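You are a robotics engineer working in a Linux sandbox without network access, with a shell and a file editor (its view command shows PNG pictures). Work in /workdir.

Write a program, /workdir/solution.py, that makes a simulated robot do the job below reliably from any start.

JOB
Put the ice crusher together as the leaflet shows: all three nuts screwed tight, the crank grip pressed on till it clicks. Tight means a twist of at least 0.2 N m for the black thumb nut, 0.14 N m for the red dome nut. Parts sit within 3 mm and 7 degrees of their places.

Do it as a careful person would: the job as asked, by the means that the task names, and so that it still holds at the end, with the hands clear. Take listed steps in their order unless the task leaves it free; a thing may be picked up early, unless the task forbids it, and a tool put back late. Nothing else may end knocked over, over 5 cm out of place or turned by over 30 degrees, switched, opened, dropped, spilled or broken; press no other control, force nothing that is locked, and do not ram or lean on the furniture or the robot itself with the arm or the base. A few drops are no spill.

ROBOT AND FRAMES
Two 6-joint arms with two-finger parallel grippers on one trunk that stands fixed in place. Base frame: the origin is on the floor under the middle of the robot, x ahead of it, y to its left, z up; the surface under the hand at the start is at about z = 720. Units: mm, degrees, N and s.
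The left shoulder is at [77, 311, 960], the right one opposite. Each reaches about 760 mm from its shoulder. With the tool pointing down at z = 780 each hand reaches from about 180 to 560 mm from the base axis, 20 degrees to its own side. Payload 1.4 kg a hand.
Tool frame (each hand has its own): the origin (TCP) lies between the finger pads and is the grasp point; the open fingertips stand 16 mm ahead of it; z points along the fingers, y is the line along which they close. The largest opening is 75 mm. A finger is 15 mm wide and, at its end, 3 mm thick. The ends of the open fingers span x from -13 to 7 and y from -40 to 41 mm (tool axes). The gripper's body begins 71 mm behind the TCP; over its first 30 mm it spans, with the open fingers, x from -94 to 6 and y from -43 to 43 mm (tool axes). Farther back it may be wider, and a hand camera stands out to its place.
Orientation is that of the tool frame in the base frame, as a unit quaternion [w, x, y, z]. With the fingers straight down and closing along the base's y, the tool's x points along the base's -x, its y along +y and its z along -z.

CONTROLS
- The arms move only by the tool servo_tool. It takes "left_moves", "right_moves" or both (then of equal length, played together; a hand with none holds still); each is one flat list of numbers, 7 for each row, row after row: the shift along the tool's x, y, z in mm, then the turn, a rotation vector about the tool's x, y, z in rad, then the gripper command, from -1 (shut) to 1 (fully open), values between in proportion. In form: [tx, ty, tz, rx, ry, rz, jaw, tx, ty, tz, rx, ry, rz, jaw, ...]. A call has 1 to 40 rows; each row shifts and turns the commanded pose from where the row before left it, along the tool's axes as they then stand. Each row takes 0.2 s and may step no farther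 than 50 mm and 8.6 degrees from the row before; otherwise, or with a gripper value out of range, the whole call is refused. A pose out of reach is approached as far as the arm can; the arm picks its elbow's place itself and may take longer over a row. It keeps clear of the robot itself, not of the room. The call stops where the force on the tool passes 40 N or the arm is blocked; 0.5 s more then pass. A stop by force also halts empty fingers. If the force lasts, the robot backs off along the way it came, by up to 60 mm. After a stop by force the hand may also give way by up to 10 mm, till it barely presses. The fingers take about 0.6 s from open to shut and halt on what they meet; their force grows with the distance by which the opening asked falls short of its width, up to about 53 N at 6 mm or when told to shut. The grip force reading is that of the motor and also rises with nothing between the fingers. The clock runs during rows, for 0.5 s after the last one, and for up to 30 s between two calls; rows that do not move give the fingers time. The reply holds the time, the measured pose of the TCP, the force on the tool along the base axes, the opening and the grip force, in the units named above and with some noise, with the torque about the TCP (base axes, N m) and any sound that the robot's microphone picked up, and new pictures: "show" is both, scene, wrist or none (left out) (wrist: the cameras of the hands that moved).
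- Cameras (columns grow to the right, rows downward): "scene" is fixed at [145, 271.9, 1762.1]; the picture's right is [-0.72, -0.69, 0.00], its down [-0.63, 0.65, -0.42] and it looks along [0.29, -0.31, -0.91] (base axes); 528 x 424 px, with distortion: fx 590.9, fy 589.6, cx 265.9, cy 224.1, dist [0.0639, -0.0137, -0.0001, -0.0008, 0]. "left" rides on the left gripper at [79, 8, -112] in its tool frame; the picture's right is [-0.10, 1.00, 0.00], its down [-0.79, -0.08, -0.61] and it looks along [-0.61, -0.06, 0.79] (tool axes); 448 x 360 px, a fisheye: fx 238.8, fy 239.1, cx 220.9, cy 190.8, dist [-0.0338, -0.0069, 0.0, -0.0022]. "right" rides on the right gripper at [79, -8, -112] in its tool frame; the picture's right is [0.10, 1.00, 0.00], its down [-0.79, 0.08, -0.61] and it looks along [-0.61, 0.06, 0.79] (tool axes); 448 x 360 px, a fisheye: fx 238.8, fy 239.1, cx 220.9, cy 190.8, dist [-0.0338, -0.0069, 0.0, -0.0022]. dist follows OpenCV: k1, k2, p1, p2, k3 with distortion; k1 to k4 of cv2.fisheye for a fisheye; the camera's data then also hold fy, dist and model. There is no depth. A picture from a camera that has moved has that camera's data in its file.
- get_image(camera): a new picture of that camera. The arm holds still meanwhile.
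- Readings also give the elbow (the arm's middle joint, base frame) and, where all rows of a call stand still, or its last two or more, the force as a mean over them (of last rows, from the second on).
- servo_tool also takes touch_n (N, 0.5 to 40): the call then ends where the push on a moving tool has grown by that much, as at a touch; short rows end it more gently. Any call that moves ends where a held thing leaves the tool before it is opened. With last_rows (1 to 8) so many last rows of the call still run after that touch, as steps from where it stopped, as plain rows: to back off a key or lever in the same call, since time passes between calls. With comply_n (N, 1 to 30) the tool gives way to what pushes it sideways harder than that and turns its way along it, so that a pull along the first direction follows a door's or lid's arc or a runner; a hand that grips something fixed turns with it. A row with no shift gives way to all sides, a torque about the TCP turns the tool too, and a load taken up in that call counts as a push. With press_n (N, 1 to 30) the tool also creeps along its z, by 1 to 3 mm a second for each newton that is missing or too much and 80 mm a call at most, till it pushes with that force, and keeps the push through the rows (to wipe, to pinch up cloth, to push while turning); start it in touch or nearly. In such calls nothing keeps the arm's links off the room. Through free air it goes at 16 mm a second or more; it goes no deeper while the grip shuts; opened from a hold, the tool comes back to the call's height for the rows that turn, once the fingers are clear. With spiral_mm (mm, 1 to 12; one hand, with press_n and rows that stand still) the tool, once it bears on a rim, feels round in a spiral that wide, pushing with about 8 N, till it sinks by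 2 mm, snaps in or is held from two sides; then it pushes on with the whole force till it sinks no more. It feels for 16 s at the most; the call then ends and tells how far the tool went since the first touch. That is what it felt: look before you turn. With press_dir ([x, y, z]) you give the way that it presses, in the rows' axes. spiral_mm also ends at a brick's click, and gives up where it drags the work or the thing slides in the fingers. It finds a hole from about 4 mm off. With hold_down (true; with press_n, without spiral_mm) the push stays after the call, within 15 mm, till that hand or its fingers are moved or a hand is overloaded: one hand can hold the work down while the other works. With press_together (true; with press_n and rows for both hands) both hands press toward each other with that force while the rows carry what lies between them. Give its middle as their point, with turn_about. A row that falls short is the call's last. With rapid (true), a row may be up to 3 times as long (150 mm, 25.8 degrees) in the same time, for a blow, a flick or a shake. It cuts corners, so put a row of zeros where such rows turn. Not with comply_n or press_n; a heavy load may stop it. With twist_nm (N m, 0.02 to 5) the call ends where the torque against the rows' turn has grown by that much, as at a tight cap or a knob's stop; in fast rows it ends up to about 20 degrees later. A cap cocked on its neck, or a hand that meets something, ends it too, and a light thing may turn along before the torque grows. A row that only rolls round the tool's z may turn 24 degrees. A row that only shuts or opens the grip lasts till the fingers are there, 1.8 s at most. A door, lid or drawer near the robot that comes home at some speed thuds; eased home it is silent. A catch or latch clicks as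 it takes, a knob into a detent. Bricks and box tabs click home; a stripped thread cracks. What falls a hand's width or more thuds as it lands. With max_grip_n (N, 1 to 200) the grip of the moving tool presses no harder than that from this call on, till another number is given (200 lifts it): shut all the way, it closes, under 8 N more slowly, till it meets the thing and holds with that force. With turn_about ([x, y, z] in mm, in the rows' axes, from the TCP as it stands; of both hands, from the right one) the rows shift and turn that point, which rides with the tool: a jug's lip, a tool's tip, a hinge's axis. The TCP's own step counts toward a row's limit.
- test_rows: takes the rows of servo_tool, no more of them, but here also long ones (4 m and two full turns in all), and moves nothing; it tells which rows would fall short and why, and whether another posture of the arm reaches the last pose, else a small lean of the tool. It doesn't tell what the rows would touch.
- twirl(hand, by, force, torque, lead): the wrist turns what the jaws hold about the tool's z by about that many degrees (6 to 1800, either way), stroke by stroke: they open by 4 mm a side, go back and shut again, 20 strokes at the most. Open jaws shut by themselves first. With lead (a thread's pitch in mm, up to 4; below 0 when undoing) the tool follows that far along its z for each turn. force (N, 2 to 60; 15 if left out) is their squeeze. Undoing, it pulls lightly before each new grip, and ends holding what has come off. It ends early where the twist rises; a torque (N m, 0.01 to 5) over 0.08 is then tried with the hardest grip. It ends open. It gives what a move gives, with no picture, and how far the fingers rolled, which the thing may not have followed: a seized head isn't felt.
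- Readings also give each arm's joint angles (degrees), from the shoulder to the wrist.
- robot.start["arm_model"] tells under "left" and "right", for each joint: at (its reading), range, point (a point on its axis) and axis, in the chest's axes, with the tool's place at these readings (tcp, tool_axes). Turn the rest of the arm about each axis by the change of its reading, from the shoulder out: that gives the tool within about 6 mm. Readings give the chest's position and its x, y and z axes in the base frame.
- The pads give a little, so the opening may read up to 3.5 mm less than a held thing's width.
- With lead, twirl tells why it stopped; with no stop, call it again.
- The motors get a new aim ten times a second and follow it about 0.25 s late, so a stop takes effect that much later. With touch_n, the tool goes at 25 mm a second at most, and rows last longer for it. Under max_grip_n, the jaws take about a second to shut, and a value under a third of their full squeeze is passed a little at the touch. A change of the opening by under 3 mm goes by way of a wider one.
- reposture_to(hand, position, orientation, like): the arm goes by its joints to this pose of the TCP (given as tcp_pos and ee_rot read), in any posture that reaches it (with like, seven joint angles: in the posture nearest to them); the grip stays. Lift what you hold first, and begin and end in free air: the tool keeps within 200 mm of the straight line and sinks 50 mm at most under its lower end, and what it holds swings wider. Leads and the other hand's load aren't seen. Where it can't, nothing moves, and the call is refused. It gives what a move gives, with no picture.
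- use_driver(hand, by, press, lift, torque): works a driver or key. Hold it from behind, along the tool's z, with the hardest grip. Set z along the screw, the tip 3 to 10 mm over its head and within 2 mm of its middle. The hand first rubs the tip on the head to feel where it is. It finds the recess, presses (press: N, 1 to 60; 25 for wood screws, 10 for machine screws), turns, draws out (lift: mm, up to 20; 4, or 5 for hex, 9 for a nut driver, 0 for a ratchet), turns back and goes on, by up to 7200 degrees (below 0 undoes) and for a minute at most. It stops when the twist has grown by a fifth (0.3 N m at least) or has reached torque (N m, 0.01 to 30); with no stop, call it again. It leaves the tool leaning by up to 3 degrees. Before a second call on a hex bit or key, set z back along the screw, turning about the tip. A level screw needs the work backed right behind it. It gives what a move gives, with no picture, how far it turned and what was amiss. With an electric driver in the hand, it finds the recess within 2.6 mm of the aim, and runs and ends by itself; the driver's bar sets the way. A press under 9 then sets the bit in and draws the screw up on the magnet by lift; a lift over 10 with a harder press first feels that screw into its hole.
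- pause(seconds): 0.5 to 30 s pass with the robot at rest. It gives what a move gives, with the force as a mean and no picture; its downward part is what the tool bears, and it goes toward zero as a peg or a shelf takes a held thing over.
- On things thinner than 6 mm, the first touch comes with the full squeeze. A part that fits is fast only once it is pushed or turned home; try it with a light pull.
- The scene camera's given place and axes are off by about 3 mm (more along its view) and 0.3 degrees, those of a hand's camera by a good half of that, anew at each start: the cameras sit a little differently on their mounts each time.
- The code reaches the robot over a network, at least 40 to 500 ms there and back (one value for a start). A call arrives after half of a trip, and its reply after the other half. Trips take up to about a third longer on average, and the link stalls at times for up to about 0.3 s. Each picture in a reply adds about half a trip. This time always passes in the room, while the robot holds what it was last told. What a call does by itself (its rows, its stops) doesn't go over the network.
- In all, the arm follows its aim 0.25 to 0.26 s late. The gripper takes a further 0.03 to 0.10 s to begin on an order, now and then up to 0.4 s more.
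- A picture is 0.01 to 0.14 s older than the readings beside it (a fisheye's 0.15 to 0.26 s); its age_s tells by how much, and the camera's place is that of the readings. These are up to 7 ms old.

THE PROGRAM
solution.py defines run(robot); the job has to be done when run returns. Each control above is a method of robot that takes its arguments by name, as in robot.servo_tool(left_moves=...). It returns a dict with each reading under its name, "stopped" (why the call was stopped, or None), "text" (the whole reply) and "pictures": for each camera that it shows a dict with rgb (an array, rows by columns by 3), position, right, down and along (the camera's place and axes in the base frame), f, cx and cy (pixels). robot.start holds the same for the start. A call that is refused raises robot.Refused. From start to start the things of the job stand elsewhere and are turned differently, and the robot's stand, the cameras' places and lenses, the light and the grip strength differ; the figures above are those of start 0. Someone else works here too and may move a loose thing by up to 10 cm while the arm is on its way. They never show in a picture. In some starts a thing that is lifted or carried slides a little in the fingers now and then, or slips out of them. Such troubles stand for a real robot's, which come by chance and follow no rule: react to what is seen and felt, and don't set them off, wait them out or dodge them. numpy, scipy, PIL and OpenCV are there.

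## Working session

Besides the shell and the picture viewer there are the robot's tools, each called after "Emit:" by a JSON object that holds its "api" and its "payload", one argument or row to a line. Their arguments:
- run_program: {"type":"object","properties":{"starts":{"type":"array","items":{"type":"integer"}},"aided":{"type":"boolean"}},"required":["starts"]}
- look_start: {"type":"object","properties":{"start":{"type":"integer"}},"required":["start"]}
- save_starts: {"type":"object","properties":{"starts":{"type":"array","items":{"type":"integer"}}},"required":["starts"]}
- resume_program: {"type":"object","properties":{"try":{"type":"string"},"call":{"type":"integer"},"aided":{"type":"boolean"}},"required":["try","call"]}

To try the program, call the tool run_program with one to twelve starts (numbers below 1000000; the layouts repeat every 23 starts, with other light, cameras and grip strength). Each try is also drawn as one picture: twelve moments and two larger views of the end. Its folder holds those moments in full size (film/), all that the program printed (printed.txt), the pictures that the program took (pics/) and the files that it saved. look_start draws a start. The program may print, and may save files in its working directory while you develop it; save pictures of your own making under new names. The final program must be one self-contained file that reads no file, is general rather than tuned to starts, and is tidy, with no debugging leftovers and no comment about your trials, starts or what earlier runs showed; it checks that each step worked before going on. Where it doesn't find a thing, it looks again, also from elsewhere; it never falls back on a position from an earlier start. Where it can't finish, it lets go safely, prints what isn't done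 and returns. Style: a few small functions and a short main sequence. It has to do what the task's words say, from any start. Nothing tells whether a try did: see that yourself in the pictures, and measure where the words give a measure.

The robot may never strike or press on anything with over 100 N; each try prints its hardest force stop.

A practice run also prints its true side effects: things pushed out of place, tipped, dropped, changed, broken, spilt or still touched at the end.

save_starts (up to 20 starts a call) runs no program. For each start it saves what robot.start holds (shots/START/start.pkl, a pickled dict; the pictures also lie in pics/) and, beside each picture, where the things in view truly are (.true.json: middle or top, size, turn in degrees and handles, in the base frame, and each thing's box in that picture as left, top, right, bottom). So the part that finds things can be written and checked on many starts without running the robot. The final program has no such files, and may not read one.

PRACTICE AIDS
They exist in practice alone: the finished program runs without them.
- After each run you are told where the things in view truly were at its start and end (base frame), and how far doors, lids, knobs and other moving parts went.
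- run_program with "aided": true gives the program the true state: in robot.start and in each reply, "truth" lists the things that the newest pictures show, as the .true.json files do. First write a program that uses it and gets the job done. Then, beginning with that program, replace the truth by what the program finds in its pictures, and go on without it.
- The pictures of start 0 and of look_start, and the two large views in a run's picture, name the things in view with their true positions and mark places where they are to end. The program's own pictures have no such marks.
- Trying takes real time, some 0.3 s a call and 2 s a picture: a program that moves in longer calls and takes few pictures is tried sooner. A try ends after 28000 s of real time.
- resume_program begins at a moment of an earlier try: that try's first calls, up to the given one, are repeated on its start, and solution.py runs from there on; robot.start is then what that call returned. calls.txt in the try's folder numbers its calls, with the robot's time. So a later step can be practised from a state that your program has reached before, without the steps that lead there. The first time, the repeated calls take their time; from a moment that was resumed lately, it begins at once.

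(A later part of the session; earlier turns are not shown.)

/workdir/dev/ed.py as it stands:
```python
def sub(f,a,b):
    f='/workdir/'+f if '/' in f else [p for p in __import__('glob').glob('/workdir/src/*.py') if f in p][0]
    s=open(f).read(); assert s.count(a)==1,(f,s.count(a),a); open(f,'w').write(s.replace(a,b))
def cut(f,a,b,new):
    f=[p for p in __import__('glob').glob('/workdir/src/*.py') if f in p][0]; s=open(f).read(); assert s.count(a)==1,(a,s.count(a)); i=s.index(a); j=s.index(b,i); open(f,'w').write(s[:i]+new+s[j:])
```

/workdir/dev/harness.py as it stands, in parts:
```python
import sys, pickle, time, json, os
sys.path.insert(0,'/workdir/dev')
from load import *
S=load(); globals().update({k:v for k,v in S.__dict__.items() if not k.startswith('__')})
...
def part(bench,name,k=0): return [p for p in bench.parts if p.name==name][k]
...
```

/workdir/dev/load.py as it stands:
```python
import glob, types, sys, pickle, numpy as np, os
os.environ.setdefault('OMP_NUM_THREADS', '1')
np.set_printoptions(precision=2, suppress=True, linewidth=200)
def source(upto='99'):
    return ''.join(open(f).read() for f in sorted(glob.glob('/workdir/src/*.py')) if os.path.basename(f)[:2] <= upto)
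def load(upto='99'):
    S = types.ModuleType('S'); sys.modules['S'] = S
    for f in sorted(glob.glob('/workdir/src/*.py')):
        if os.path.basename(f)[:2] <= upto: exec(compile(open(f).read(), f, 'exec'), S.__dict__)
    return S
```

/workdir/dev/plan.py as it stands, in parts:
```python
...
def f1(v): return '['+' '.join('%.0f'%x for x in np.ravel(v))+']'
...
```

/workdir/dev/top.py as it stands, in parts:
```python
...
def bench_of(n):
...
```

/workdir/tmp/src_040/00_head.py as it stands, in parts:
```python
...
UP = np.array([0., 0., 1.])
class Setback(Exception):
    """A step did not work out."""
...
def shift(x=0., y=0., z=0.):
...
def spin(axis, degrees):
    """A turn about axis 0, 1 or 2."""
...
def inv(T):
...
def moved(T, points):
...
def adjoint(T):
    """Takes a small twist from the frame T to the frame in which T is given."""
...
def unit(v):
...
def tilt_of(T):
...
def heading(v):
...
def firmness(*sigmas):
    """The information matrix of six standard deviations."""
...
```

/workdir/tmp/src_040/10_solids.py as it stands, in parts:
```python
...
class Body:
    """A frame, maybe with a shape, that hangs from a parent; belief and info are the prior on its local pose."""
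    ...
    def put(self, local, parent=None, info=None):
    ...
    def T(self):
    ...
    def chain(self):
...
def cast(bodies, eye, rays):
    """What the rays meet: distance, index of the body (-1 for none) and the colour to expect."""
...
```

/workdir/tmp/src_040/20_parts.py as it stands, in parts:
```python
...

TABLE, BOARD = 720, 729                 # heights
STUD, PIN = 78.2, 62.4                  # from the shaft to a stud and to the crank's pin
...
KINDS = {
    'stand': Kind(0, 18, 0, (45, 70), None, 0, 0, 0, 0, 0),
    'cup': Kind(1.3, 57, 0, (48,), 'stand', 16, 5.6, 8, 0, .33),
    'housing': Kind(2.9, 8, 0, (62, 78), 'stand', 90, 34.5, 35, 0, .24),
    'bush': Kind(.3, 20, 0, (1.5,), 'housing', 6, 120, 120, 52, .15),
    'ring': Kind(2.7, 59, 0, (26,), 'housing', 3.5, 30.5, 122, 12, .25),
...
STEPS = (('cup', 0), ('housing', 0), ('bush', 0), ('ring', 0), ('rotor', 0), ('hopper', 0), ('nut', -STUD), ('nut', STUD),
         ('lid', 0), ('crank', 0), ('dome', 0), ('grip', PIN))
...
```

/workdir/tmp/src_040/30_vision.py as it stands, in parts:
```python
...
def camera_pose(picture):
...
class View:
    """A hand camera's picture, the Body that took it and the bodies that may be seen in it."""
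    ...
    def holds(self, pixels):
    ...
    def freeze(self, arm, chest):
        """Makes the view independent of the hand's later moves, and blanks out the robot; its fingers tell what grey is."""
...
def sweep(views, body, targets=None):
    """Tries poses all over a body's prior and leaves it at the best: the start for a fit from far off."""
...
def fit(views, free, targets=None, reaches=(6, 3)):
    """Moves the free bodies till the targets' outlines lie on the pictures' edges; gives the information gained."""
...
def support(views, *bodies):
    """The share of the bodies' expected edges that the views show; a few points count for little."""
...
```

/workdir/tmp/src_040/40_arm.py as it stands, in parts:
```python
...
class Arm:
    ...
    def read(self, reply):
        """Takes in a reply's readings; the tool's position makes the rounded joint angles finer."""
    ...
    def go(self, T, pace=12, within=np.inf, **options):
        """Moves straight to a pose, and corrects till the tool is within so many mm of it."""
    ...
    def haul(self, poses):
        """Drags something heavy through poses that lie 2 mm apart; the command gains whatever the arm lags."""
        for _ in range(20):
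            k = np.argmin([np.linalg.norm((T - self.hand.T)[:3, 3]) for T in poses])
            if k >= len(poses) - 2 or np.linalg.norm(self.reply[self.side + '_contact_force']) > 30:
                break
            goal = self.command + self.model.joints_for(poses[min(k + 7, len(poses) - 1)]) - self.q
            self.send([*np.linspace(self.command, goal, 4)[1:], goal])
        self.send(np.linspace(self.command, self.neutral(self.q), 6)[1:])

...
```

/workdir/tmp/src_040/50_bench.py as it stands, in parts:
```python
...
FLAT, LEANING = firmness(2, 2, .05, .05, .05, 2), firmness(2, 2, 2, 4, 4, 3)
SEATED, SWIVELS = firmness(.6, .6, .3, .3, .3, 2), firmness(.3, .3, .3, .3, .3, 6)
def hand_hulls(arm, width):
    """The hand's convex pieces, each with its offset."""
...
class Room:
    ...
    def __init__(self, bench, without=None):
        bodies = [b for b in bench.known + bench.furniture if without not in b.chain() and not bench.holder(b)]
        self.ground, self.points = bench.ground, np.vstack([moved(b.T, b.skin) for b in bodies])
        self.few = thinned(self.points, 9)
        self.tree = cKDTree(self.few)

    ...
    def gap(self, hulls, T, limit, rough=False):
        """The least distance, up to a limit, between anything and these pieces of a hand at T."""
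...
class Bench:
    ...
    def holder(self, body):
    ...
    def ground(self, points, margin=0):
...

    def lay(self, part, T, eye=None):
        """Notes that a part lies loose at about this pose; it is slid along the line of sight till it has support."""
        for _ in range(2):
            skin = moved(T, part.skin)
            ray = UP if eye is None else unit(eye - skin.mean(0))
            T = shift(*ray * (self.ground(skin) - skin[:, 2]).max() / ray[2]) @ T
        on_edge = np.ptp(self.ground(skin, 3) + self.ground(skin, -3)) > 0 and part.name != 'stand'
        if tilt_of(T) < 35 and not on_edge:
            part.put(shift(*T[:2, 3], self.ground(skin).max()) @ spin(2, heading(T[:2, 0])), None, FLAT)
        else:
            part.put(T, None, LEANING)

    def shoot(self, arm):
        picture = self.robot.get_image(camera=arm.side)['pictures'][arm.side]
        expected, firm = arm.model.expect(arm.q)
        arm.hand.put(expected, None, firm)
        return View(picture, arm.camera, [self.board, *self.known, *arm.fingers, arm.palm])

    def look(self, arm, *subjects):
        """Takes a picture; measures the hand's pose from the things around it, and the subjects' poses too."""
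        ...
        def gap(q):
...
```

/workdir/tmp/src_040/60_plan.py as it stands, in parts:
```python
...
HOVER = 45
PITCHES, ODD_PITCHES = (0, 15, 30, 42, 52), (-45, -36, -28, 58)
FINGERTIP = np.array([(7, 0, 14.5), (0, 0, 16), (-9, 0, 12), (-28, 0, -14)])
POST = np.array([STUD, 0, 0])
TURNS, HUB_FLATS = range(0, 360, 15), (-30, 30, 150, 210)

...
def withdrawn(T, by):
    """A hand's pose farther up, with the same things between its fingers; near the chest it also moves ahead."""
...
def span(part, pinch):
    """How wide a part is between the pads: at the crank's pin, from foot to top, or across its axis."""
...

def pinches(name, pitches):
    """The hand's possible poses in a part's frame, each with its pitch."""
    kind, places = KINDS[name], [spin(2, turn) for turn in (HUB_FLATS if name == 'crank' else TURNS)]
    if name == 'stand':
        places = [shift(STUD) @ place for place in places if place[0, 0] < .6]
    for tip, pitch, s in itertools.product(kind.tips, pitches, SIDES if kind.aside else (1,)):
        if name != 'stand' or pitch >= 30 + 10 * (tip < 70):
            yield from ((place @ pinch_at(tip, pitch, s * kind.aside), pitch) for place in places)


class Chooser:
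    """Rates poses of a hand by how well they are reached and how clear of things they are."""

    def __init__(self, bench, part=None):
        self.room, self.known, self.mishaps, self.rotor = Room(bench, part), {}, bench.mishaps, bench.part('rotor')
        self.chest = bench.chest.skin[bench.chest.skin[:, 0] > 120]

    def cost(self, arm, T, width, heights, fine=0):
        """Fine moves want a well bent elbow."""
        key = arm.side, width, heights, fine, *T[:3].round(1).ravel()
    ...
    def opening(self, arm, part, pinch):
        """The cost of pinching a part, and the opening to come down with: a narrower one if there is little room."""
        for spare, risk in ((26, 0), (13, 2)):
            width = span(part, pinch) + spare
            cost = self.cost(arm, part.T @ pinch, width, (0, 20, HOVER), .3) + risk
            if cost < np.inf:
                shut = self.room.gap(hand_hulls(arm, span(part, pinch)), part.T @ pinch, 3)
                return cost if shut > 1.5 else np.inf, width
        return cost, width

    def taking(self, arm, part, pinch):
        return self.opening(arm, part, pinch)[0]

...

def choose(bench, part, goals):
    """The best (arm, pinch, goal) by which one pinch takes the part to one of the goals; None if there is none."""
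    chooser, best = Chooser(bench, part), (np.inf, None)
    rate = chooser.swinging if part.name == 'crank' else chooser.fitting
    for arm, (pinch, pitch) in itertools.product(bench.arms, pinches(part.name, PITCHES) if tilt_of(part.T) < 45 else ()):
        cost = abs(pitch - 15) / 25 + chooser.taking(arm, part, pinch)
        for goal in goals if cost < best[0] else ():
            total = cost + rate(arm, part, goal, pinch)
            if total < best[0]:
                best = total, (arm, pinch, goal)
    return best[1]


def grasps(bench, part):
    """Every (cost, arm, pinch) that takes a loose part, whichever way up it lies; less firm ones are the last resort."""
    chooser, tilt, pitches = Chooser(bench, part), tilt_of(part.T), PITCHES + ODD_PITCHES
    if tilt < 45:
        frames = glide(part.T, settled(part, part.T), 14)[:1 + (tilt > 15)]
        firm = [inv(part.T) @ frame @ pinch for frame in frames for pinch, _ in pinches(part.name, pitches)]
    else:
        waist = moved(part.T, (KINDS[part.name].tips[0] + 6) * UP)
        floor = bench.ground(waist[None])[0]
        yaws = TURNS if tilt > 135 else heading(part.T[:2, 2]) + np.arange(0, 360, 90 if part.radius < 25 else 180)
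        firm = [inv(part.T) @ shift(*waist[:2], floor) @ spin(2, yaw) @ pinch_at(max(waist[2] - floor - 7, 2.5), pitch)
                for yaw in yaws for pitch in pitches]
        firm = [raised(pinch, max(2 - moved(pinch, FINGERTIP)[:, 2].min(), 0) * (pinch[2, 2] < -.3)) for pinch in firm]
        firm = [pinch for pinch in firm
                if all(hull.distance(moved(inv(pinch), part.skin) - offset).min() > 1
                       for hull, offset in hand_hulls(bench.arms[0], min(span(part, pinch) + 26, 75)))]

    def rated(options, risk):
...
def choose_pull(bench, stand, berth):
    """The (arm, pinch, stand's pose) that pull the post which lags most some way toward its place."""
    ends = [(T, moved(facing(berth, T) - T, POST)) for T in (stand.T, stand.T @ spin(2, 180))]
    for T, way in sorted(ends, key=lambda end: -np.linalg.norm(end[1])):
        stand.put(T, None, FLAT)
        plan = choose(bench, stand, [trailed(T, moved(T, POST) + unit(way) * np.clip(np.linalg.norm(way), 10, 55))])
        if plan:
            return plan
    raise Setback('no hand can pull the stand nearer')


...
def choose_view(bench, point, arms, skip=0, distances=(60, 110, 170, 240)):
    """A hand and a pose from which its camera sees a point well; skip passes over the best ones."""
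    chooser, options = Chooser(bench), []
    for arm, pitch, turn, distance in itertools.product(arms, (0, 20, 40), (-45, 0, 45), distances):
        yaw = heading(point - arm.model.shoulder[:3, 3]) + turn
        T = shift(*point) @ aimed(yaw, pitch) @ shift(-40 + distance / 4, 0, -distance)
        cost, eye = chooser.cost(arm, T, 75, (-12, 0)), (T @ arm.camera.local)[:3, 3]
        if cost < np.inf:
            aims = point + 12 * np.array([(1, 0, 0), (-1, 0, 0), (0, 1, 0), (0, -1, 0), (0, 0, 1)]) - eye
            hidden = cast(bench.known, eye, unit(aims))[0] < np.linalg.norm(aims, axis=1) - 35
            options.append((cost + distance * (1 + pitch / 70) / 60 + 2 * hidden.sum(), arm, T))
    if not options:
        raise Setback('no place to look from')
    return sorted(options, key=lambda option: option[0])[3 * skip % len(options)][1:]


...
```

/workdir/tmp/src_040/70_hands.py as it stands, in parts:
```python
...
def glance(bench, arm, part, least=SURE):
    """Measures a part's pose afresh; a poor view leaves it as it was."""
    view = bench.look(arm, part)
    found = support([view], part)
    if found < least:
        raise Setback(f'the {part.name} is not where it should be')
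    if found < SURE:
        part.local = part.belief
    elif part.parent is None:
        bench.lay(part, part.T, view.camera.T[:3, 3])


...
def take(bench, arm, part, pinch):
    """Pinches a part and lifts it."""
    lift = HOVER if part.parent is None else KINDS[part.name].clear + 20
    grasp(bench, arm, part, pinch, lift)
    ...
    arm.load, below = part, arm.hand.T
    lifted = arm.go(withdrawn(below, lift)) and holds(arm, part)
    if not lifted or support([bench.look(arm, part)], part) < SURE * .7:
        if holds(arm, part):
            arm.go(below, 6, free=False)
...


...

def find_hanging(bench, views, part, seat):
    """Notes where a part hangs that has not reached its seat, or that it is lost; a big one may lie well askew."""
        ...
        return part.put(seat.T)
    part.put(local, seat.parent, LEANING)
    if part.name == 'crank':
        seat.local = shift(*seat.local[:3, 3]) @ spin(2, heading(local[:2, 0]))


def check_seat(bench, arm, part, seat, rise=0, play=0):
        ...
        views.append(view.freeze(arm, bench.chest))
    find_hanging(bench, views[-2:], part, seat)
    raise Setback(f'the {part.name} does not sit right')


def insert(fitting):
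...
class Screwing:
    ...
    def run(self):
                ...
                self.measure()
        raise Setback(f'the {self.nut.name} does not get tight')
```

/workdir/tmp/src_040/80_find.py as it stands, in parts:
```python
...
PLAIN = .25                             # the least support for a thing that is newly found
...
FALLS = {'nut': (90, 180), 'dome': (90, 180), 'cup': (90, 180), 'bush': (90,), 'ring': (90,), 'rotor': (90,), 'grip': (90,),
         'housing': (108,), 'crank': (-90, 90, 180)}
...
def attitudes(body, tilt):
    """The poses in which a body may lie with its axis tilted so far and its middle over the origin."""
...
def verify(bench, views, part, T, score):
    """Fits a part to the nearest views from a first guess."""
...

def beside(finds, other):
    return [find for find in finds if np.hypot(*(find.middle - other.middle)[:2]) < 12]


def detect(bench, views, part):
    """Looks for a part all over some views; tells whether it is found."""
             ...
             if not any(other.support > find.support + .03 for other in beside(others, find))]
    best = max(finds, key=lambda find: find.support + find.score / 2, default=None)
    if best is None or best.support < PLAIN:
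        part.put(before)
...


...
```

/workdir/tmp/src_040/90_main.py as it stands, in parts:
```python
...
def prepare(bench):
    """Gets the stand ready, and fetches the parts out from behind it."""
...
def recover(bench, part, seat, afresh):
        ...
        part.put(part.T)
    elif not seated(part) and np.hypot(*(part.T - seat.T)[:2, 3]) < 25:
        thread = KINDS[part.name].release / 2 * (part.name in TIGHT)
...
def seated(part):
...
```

View /workdir/tmp/m.png

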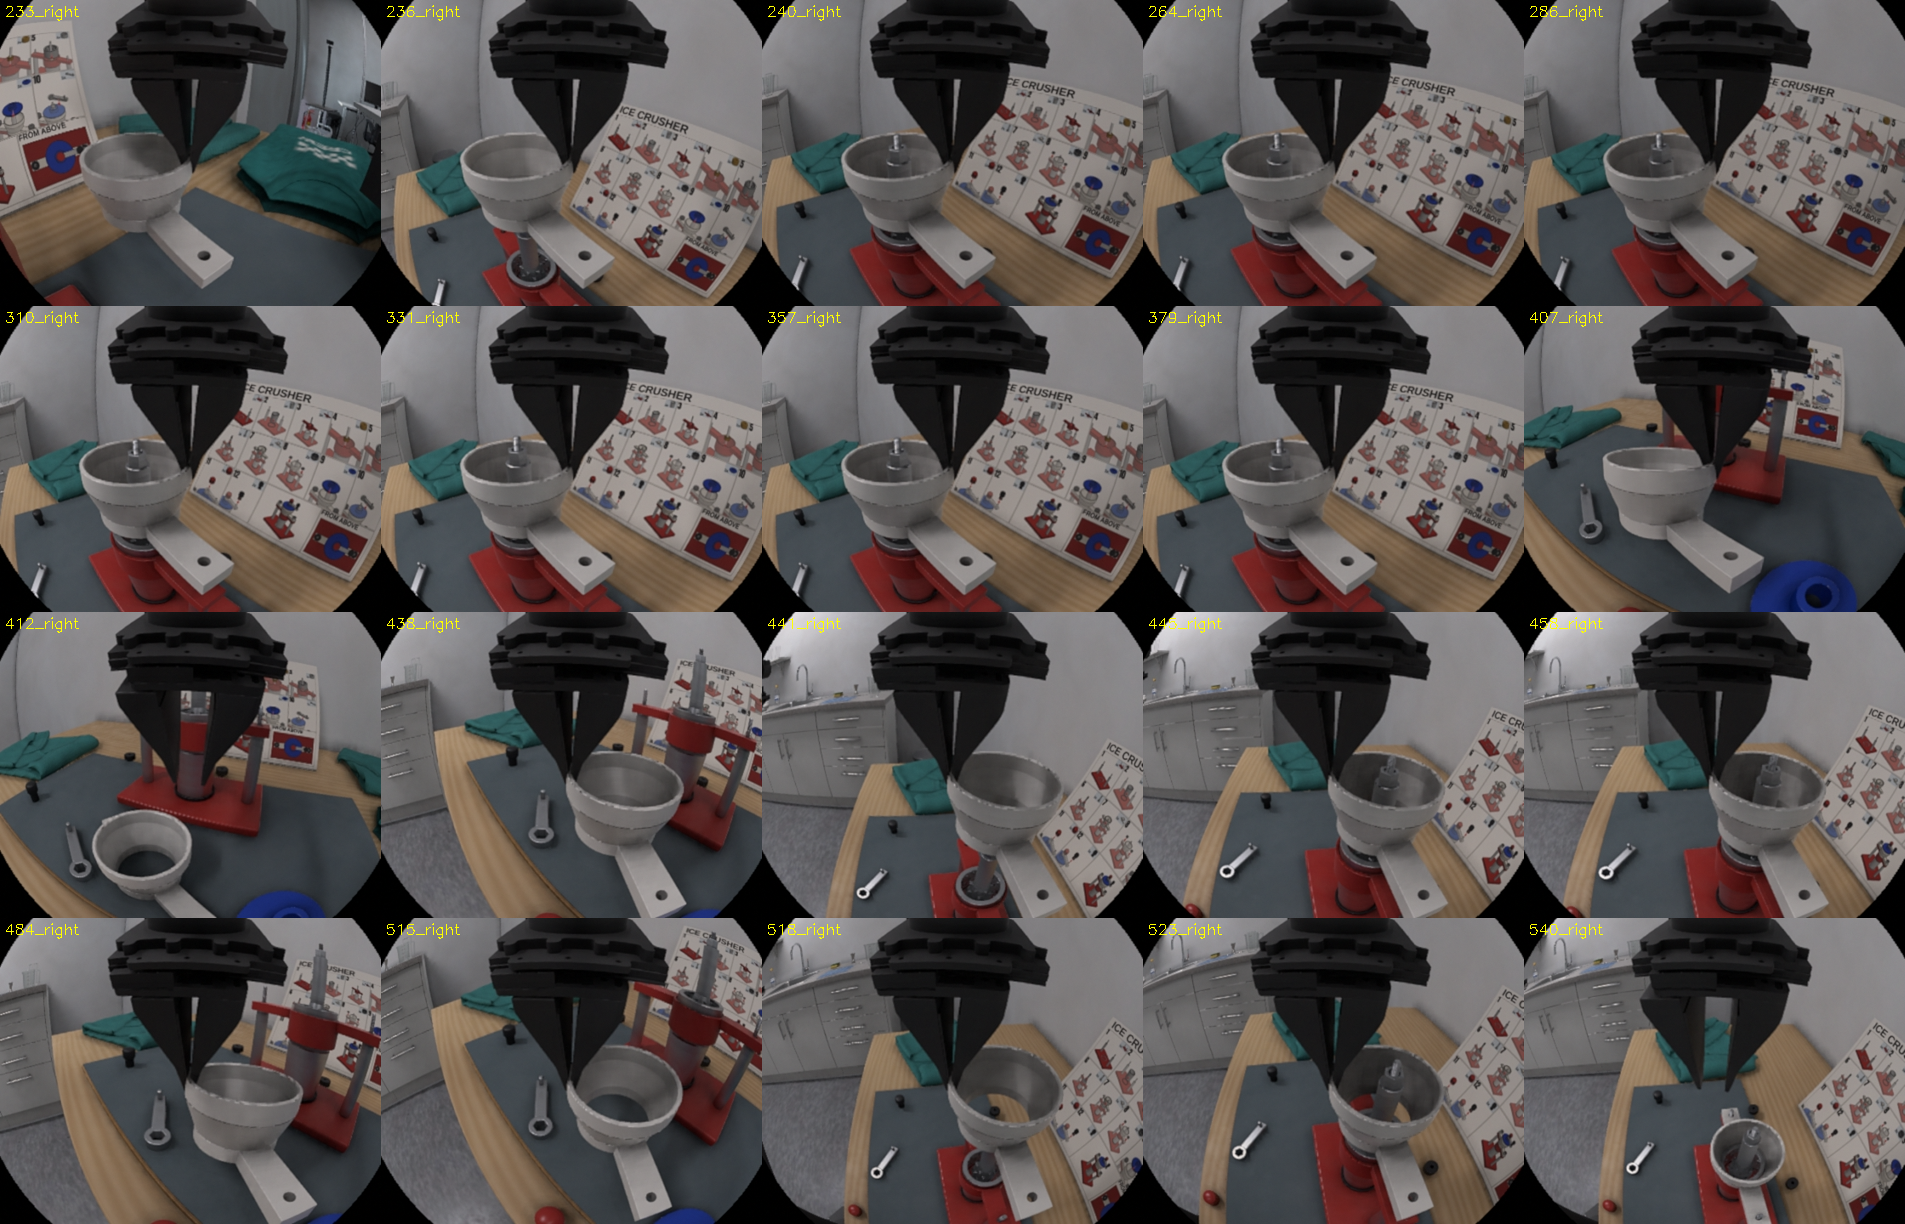

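```bash
cd /workdir; cat > tmp/e1.py <<'EOF'
import sys; sys.path.insert(0,'/workdir/dev')
from ed import *
# stand: high pinch when it overhangs
sub('60_','''def pinches(name, pitches):''','''def pinches(name, pitches, tips=None):''')
sub('60_','''itertools.product(kind.tips, pitches,''','''itertools.product(tips or kind.tips, pitches,''')
sub('60_','''def choose(bench, part, goals):''','''def choose(bench, part, goals, tips=None):''')
sub('60_','''    for arm, (pinch, pitch) in itertools.product(bench.arms, pinches(part.name, PITCHES) if tilt_of(part.T) < 45 else ()):
''','''    for arm, (pinch, pitch) in itertools.product(bench.arms if tilt_of(part.T) < 45 else (), pinches(part.name, PITCHES, tips)):
''')
sub('60_','''    """The (arm, pinch, stand's pose) that pull the post which lags most some way toward its place."""
''','''    """The (arm, pinch, stand's pose) that pull the post which lags most some way toward its place.

    Feet that hang over the board's edge would take the board along; a pinch high up tips them onto it.
    """
    tips = (90,) if bench.ground(moved(stand.T, FEET)).min() < BOARD else None
''')
sub('60_','''np.clip(np.linalg.norm(way), 10, 55))])''','''np.clip(np.linalg.norm(way), 10, 55))], tips)''')
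sub('60_','''POST = np.array([STUD, 0, 0])
''','''POST, FEET = np.array([STUD, 0, 0]), np.array(list(itertools.product((-75, 75), (-35, 35), [0])))
''')
sub('40_','''_contact_force']) > 30:''','''_contact_force']) > 22:''')
# hidden parts
sub('60_','''class Chooser:
''','''def hidden(bodies, eye, point):
    """The share of a small thing at this point that some bodies hide from an eye."""
    aims = point + 12 * np.array([(1, 0, 0), (-1, 0, 0), (0, 1, 0), (0, -1, 0), (0, 0, 1)]) - eye
    return np.mean(cast(bodies, eye, unit(aims))[0] < np.linalg.norm(aims, axis=1) - 35)


class Chooser:
''')
sub('60_','''            aims = point + 12 * np.array([(1, 0, 0), (-1, 0, 0), (0, 1, 0), (0, -1, 0), (0, 0, 1)]) - eye
            hidden = cast(bench.known, eye, unit(aims))[0] < np.linalg.norm(aims, axis=1) - 35
            options.append((cost + distance * (1 + pitch / 70) / 60 + 2 * hidden.sum(), arm, T))
''','''            options.append((cost + distance * (1 + pitch / 70) / 60 + 10 * hidden(bench.known, eye, point), arm, T))
''')
cut('60_','''        for spare, risk in ((26, 0), (13, 2)):''','''    def taking(''','''        T = part.T @ pinch
        for spare, risk in ((26, 0), (13, 2)):
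            width = span(part, pinch) + spare
            cost = self.cost(arm, T, width, (0, 20, HOVER), .3) + risk
            if cost < np.inf:
                if part.radius < 25:
                    cost += 2 * hidden(self.room.bodies, (withdrawn(T, 20) @ arm.camera.local)[:3, 3], moved(part.T, part.middle))
                return cost if self.room.gap(hand_hulls(arm, span(part, pinch)), T, 3) > 1.5 else np.inf, width
        return cost, width

''')
sub('50_','''        bodies = [b for b in bench.known + bench.furniture if without not in b.chain() and not bench.holder(b)]
        self.ground, self.points = bench.ground, np.vstack([moved(b.T, b.skin) for b in bodies])''','''        self.bodies = [b for b in bench.known + bench.furniture if without not in b.chain() and not bench.holder(b)]
        self.ground, self.points = bench.ground, np.vstack([moved(b.T, b.skin) for b in self.bodies])''')
sub('70_','''    view = bench.look(arm, part)
    found = support([view], part)
    if found < least:
''','''    view, others = bench.look(arm, part), [other for other in bench.known if other is not part]
    found, eye = support([view], part), view.camera.T[:3, 3]
    if found < least and (part.radius > 25 or hidden(others, eye, moved(part.T, part.middle)) < .7):
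''')
sub('70_','''        bench.lay(part, part.T, view.camera.T[:3, 3])''','''        bench.lay(part, part.T, eye)''')
EOF
python3 tmp/e1.py; cat dev/top.py | head -60; cat dev/harness.py | head -80
```

```text
import sys; sys.path.insert(0,'/workdir/dev')
from harness import *
class Fake:
    class Refused(Exception): pass
    def __init__(s,n): s.start=pickle.load(open(f'/workdir/shots/{n}/start.pkl','rb')); s.n=0
def bench_of(n):
    b=Bench(Fake(n)); from_truth(b,n); return b
def top(b,text='',s=.62):
    im=np.full((500,500,3),235,np.uint8); P=lambda p: np.int32(np.c_[250-(p[:,1]-b.board.T[1,3]*.8)*s,500-(p[:,0]-20)*s])
    cv2.fillPoly(im,[cv2.convexHull(P(moved(b.board.T,b.board.skin)))],(190,180,170))
    for p in b.furniture+b.parts:
        for so in p.solids:
            cv2.fillPoly(im,[cv2.convexHull(P(moved(p.T,so.skin(4))))],LOOKS[so.look][0][::-1])
    for p in b.parts: cv2.putText(im,p.name,tuple(P(p.T[None,:3,3])[0]+[8,-8]),0,.4,(0,0,0),1)
    for y in (-300,300):
        for r in (520,600,680): cv2.circle(im,tuple(P(np.array([[60,y]]))[0]),int(r*s),(0,150,0),1)
    cv2.putText(im,str(text),(4,16),0,.6,(0,0,200),2); return im
if __name__=='__main__':
    viz.sheet([top(bench_of(int(n)),n) for n in sys.argv[1:]],3)
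import sys, pickle, time, json, os
sys.path.insert(0,'/workdir/dev')
from load import *
S=load(); globals().update({k:v for k,v in S.__dict__.items() if not k.startswith('__')})
class Capped(BaseException): pass
class Logged:
    def __init__(s,robot): s.r=robot; s.log=[]; s.start=robot.start; s.Refused=robot.Refused; s.n=0; s.cap=1e9
    def __getattr__(s,name):
        f=getattr(s.r,name)
        def g(**kw):
            t=time.time(); rep=f(**kw); s.n+=1; lean=dict(rep)
            if name=='get_image': lean['pictures']={c:{k:v for k,v in p.items() if k!='rgb'} for c,p in rep['pictures'].items()}; lean['text']=''
            s.log.append(dict(call=name,n=s.n,kw={k:v for k,v in kw.items() if 'moves' not in k},rep=lean,real=time.time()-t))
            if rep.get('time_s',0)>s.cap: raise Capped()
            return rep
        return g
    def save(s): pickle.dump(s.log,open('log.pkl','wb'))
def extra(rep):
    skip = ('tcp_pos', 'ee_rot', 'contact_force', 'moment', 'width', 'grip_force', 'joint angles', 'elbow', 'chest', 'joints allow', 'time_s', 'truth')
    return [l for l in rep['text'].split('\n') if not any(k in l.split(':')[0] for k in skip)]
import viz
NAMES={'crusher stand':'stand','steel catch cup':'cup','red mill housing':'housing','brass bush':'bush','toothed ring':'ring','toothed rotor':'rotor','white hopper':'hopper','blue hopper lid':'lid','crank arm':'crank','black thumb nut':'nut','red dome nut':'dome','black crank grip':'grip','crusher parts board':'board'}
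MID=dict(stand=73.5,cup=34,housing=63,bush=6,ring=19.5,rotor=49,hopper=25,lid=12,crank=11,nut=7.5,dome=10,grip=17,board=4.5)
def truth_of(n):
    out=[]
    for k in range(n%23,40,23):
        for c in ('scene','left','right'):
            for t in json.load(open(f'/workdir/shots/{k}/pics/000_{c}.true.json'))['things']:
                if t['name'] in NAMES and not any(o['name']==t['name'] and np.allclose(o['centre'],t['centre'],atol=3) for o in out): out.append(t)
    return out
def true_pose(t):
    g=NAMES[t['name']]; return shift(*t['centre'])@spin(2,t['yaw'])@shift(-29.5*(g=='crank'),0,-MID[g])
def from_truth(bench,n=0):
    for t in truth_of(n):
        g=NAMES[t['name']]; T=true_pose(t); T[2,3]=720 if abs(T[2,3]-720)<2 else 729 if abs(T[2,3]-729)<2 else T[2,3]
        if g=='crank' and n==0: T=pickle.load(open('/workdir/tmp/hands0.pkl','rb'))['crank']
        if g=='board': bench.board.put(T,None,FLAT)
        else: next(p for p in bench.parts if p.name==g and p.info is None).put(T,None,FLAT)
def part(bench,name,k=0): return [p for p in bench.parts if p.name==name][k]
def checkpoint(bench,name,**more):
    r=bench.robot
    for o in [bench]+bench.arms: o.robot=None
    pickle.dump((bench,more),open(f'ck_{name}.pkl','wb'))
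    for o in [bench]+bench.arms: o.robot=r
def restore(robot,run,name):
    bench,more=pickle.load(open(f'/workdir/runs/{run}/ck_{name}.pkl','rb'))
    for p in bench.parts:
        for k in ('SEATED','FLAT','LEANING','SWIVELS'):
            if p.info is not None and np.array_equal(p.info,getattr(S,k)): p.info=getattr(S,k)
    for o in [bench]+bench.arms: o.robot=robot
    bench.more=more
    return bench
def snap(view,name,bodies=None):
    os.makedirs('ov',exist_ok=True); cv2.imwrite(f'ov/{name}.png',viz.draw(S,view,bodies,2,text=name))
def begin(robot,n=0):
    import builtins; f=open('dev.txt','w',1); sys.stdout=f; r=Logged(robot); r.n=n; return r
def tell(a,tag):
    print('%-10s t %.1f'%(tag,a.reply['time_s']),'p',a.hand.T[:3,3].round(1),'lead',(a.command-a.q).round(1),'F',a.force,'w',a.width,a.reply[a.side+'_grip_force'],a.reply['stopped'] or '',*extra(a.reply))
def truth_rel(rep,*names):
    T=rep.get('truth') or []
    for t in T:
        if NAMES.get(t['name']) in names: print('   truth',NAMES[t['name']],t['centre'],'yaw',t['yaw'],'tilt',t['tilt'],t['foot_top_z'])
```

```bash
cd /workdir; cat > dev/plan_plate.py <<'EOF'
"""a nut on the plate: can it be taken?"""
import sys; sys.path.insert(0,'/workdir/dev')
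from plan import *
import io,contextlib
def one(n):
    b=bench_of(n); rnd=np.random.default_rng(n)
    with contextlib.redirect_stdout(io.StringIO()): S.prepare(b)
    for (name,x),p in list(zip(STEPS,b.parts[1:]))[:6]: p.put(shift(x,0,KINDS[name].seat),b.part(KINDS[name].base),SEATED)
    st=b.part('stand'); p=b.part('nut'); out=''
    sg=np.sign(st.T[0,1])
    for x,y in [(78,-38),(-60,-30),(78,38),(-60,35),(52,5)]:
        p.put(st.T@shift(x,y*sg,14.5),None,FLAT); g=grasps(b,p)
        seat=Body('seat',local=shift(STUD,0,135.5),parent=st)
        c=g and choose(b,p,[seat.T@spin(2,a) for a in TURNS])
        out+=' (%d,%d):%s'%(x,y,'%.0f%s'%(g[0][0],'*' if c else '') if g else '--')
    print(n,f1(st.T[:2,3]),out,flush=True)
if __name__=='__main__':
    import multiprocessing
    with multiprocessing.Pool(2) as P: P.map(one,[0,1,2,3,6,9,12,18],1)
EOF
time python3 dev/plan_plate.py
```

```text
0 [482 14]  (78,-38):5* (-60,-30):5 (78,38):9 (-60,35):11 (52,5):--
1 [482 -36]  (78,-38):5* (-60,-30):6 (78,38):8 (-60,35):11 (52,5):--
2 [482 14]  (78,-38):5* (-60,-30):5 (78,38):9 (-60,35):11 (52,5):--
3 [457 -366]  (78,-38):5* (-60,-30):6 (78,38):5* (-60,35):-- (52,5):--
6 [457 -366]  (78,-38):5* (-60,-30):7 (78,38):5* (-60,35):-- (52,5):--
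9 [482 -36]  (78,-38):5* (-60,-30):5 (78,38):8 (-60,35):11 (52,5):--
12 [482 -36]  (78,-38):5* (-60,-30):5 (78,38):8 (-60,35):11 (52,5):--
18 [482 14]  (78,-38):5* (-60,-30):5 (78,38):9 (-60,35):11 (52,5):--
real	1m42.298s
user	3m13.861s
sys	0m3.126s
```

```bash
cd /workdir; cat > tmp/e2.py <<'EOF'
import sys; sys.path.insert(0,'/workdir/dev')
from ed import *
sub('20_','''TABLE, BOARD = 720, 729                 # heights''','''TABLE, BOARD, PLATE = 720, 729, 743.5   # heights''')
cut('50_','''    def lay(self, part, T, eye=None):''','''    def shoot(''','''    def on_plate(self, part, T):
        """Whether a small part at T has fallen on the stand's plate."""
        stand = self.part('stand')
        return part.radius < 25 and stand in self.known and all(abs(moved(inv(stand.T) @ T, part.middle))[:2] < (99, 59))

    def lay(self, part, T, eye=None):
        """Notes that a part lies loose at about this pose; it is slid along the line of sight till it has support."""
        lowest = PLATE * self.on_plate(part, T)
        for _ in range(2):
            skin = moved(T, part.skin)
            ray, floor = UP if eye is None else unit(eye - skin.mean(0)), self.ground(skin).clip(lowest)
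            T = shift(*ray * (floor - skin[:, 2]).max() / ray[2]) @ T
        on_edge = np.ptp(self.ground(skin, 3) + self.ground(skin, -3)) > 0 and part.name != 'stand'
        if tilt_of(T) < 35 and not on_edge:
            part.put(shift(*T[:2, 3], floor.max()) @ spin(2, heading(T[:2, 0])), None, FLAT)
        else:
            part.put(T, None, LEANING)

''')
sub('60_','''        floor = bench.ground(waist[None])[0]
''','''        floor = max(bench.ground(waist[None])[0], moved(part.T, part.skin)[:, 2].min())
''')
sub('80_','''def beside(finds, other):''','''def strays(bench, views, part):
    """The finds of a small part that may have fallen on the stand's plate, whichever way up."""
    stand, finds = bench.part('stand'), []
    views = sorted(views, key=lambda view: np.linalg.norm((view.camera.T - stand.T)[:3, 3]))[:5]
    for view in views:
        view.bodies = list(dict.fromkeys([bench.board, *bench.known, part]))
    for x, y in [*itertools.product(range(-80, 81, 32), (-40, 40)), (-50, 0), (50, 0)]:
        part.put(stand.T @ shift(x, y, PLATE - BOARD), None, firmness(7, 7, .05, .05, .05, .05))
        sweep(views, part, [part])
        finds.append(verify(bench, views, part, part.T, 0))
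    best = max(finds, key=lambda find: find.support)
    if best.support > PLAIN:
        finds = [verify(bench, views, part, shift(*best.middle[:2], PLATE) @ T, .3)
                 for tilt in (0, *FALLS[part.name]) for T in attitudes(part, tilt)]
    return [find for find in finds if find.support > 1.5 * PLAIN]


def beside(finds, other):''')
sub('80_','''    best = max(finds, key=lambda find: find.support + find.score / 2, default=None)
''','''    if part is bench.handled and part.radius < 25:
        finds += strays(bench, views, part)
    best = max(finds, key=lambda find: find.support + find.score / 2, default=None)
''')
# upside-down nut
sub('70_','''def find_hanging(bench, views, part, seat):''','''def note_upside_down(nut, seat):
    nut.put(seat.local @ shift(z=2 * nut.middle[2]) @ spin(0, 180), seat.parent, LEANING)


def find_hanging(bench, views, part, seat, rise):''')
sub('70_','''    part.put(local, seat.parent, LEANING)
''','''    part.put(local, seat.parent, LEANING)
    if part.name == 'nut' and (local - seat.local)[2, 3] < rise - 5:        # upside down, it slides past the thread
        note_upside_down(part, seat)
''')
sub('70_','''    find_hanging(bench, views[-2:], part, seat)''','''    find_hanging(bench, views[-2:], part, seat, rise)''')
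sub('70_','''        raise Setback(f'the {self.nut.name} does not get tight')''','''        if self.nut.name == 'nut':
            note_upside_down(self.nut, self.seat)
        raise Setback(f'the {self.nut.name} does not get tight')''')
sub('70_','''    lifted = arm.go(withdrawn(below, lift)) and holds(arm, part)
''','''    lifted = arm.go(withdrawn(below, lift)) and holds(arm, part) and (arm.hand.T - below)[2, 3] > lift / 2
''')
sub('90_','''    elif not seated(part) and np.hypot(*(part.T - seat.T)[:2, 3]) < 25:''','''    elif not seated(part) and np.hypot(*(part.T - seat.T)[:2, 3]) < 25 and not (part.parent and tilt_of(part.T) > 90):''')
EOF
python3 tmp/e2.py; cat dev/load.py; python3 - <<'EOF'
import json
print(open('/workdir/runs/040_start64/pics/350_right.json').read())
EOF
sed -n 290,345p runs/040_start64/calls.txt | tr '\n' ';'
```

```text
import glob, types, sys, pickle, numpy as np, os
os.environ.setdefault('OMP_NUM_THREADS', '1')
np.set_printoptions(precision=2, suppress=True, linewidth=200)
def source(upto='99'):
    return ''.join(open(f).read() for f in sorted(glob.glob('/workdir/src/*.py')) if os.path.basename(f)[:2] <= upto)
def load(upto='99'):
    S = types.ModuleType('S'); sys.modules['S'] = S
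    for f in sorted(glob.glob('/workdir/src/*.py')):
        if os.path.basename(f)[:2] <= upto: exec(compile(open(f).read(), f, 'exec'), S.__dict__)
    return S
{"position": [196.9, -148.2, 1009.5], "right": [-0.8337, 0.5521, 0.0032], "down": [0.2874, 0.4291, 0.8563], "along": [0.4714, 0.7149, -0.5164], "f": 238.8, "cx": 220.9, "cy": 190.8, "fy": 239.1, "dist": [-0.0338, -0.0069, 0.0, -0.0022], "model": "fisheye", "age_s": 0.21}
290 598.8 s servo_tool;291 599.7 s reposture_to;292 599.9 s get_image;293 604.8 s servo_tool;294 605.7 s reposture_to;295 610.5 s servo_tool;296 611.5 s reposture_to;297 611.7 s get_image;298 616.8 s servo_tool;299 617.7 s reposture_to;300 621.7 s servo_tool;301 622.7 s reposture_to;302 622.9 s get_image;303 625.6 s servo_tool;304 626.5 s reposture_to;305 626.8 s get_image;306 633.4 s servo_tool;307 634.3 s reposture_to;308 639.5 s servo_tool;309 640.5 s reposture_to;310 640.7 s get_image;311 645.5 s servo_tool;312 646.5 s reposture_to;313 646.7 s get_image;314 651.2 s servo_tool;315 652.1 s reposture_to;316 652.4 s get_image;317 655.0 s servo_tool;318 655.9 s reposture_to;319 656.1 s get_image;320 660.1 s servo_tool;321 661.1 s reposture_to;322 664.6 s servo_tool;323 665.6 s reposture_to;324 665.8 s get_image;325 668.4 s servo_tool;326 669.4 s reposture_to;327 669.6 s get_image;328 675.4 s servo_tool;329 676.5 s reposture_to;330 681.3 s servo_tool;331 682.2 s reposture_to;332 682.5 s get_image;333 687.7 s servo_tool;334 688.6 s reposture_to;335 692.4 s servo_tool;336 693.4 s reposture_to;337 693.7 s get_image;338 696.3 s servo_tool;339 697.3 s reposture_to;340 697.5 s get_image;341 705.2 s servo_tool;342 706.2 s reposture_to;343 711.8 s servo_tool;344 712.7 s reposture_to;345 712.9 s get_image;
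```

```bash
cd /workdir; cat > dev/t_plate.py <<'EOF'
import sys; sys.path.insert(0,'/workdir/dev')
from top import *
import glob
def load_view(b,run,n):
    f=glob.glob(f'/workdir/runs/{run}/pics/{n:03d}_*.png')[0]; d=json.load(open(f[:-4]+'.json')); d['rgb']=cv2.imread(f)[...,::-1]
    arm=b.arms['right' in f]; arm.hand.put(camera_pose(d)@inv(arm.camera.local),None,firmness(6,6,6,3,3,2))
    piv=adjoint(shift(0,0,200)); arm.hand.info=piv.T@firmness(5,5,5,2.5,3,1.5)@piv
    v=View(d,arm.camera,[b.board,*b.known,*arm.fingers,arm.palm]); marks=[b.board,*b.known]
    for _ in range(2): sweep([v],arm.hand,marks); fit([v],[arm.hand],marks,(8,5,3,2))
    print(n,'%.2f'%support([v],*marks),end=' ')
    return v.freeze(arm,b.chest)
def assembled(n,k):
    b=bench_of(n)
    for (name,x),p in list(zip(STEPS,b.parts[1:]))[:k]: p.put(shift(x,0,KINDS[name].seat),b.part(KINDS[name].base),SEATED)
    return b
if __name__=='__main__':
  for ns in [(327,330,336),(350,353,356,359),(327,330,336,341,344,350,353,356,359)]:
    b=assembled(18,6); st=b.part('stand'); nuts=[p for p in b.parts if p.name=='nut']; print([p.T[:3,3] for p in nuts])
    p=max(nuts,key=lambda p:p.T[1,3]); p.put(p.T); b.handled=p
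    V=[load_view(b,'040_start64',n) for n in ns]
    t=time.time(); F=strays(b,V,p); print('strays %.1fs'%(time.time()-t),[(round(f.support,2),round(f.edges),round(tilt_of(f.T))) for f in F])
    p.put(p.T); print(detect(b,V,p),p.T[:3,3],tilt_of(p.T))
    for name in ('dome','grip'):
        q=b.part(name); keep=q.local; q.put(q.T); R=[]; real=S.verify; S.verify=lambda *a:(R.append(real(*a)),R[-1])[1]; F=strays(b,V,q); S.verify=real; print(name,'false best %.2f'%max(f.support for f in R)); q.put(keep,None,FLAT)
EOF
python3 dev/t_plate.py
```

```text
[array([582. , 199. , 722.5]), array([ 237., -107.,  720.])]
327 0.56 330 0.59 336 0.49 strays 2.3s [(np.float64(0.42), 12, 1), (np.float64(0.5), 23, 178)]
True [469.2   70.63 758.54] 177.93545467496105
dome false best 0.42
grip false best 0.52
[array([582. , 199. , 722.5]), array([ 237., -107.,  720.])]
350 0.51 353 0.47 356 0.54 359 0.59 strays 2.6s [(np.float64(0.4), 4, 90)]
True [470.34  74.19 756.09] 90.4656096522266
dome false best 0.34
grip false best 0.18
[array([582. , 199. , 722.5]), array([ 237., -107.,  720.])]
327 0.56 330 0.59 336 0.49 341 0.66 344 0.65 350 0.51 353 0.47 356 0.54 359 0.59 strays 3.2s [(np.float64(0.48), 18, 1), (np.float64(0.38), 8, 97), (np.float64(0.39), 9, 93), (np.float64(0.4), 10, 93), (np.float64(0.55), 29, 178)]
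True [469.46  70.23 758.51] 178.09012791526567
dome false best 0.43
grip false best 0.42
```

```bash
cd /workdir; python3 dev/pm.py 040_start64 275 277 284 287 293 308 327 341 344 cols=3 crop=74,60,374,330 z=2
```

```text
(no output)
```

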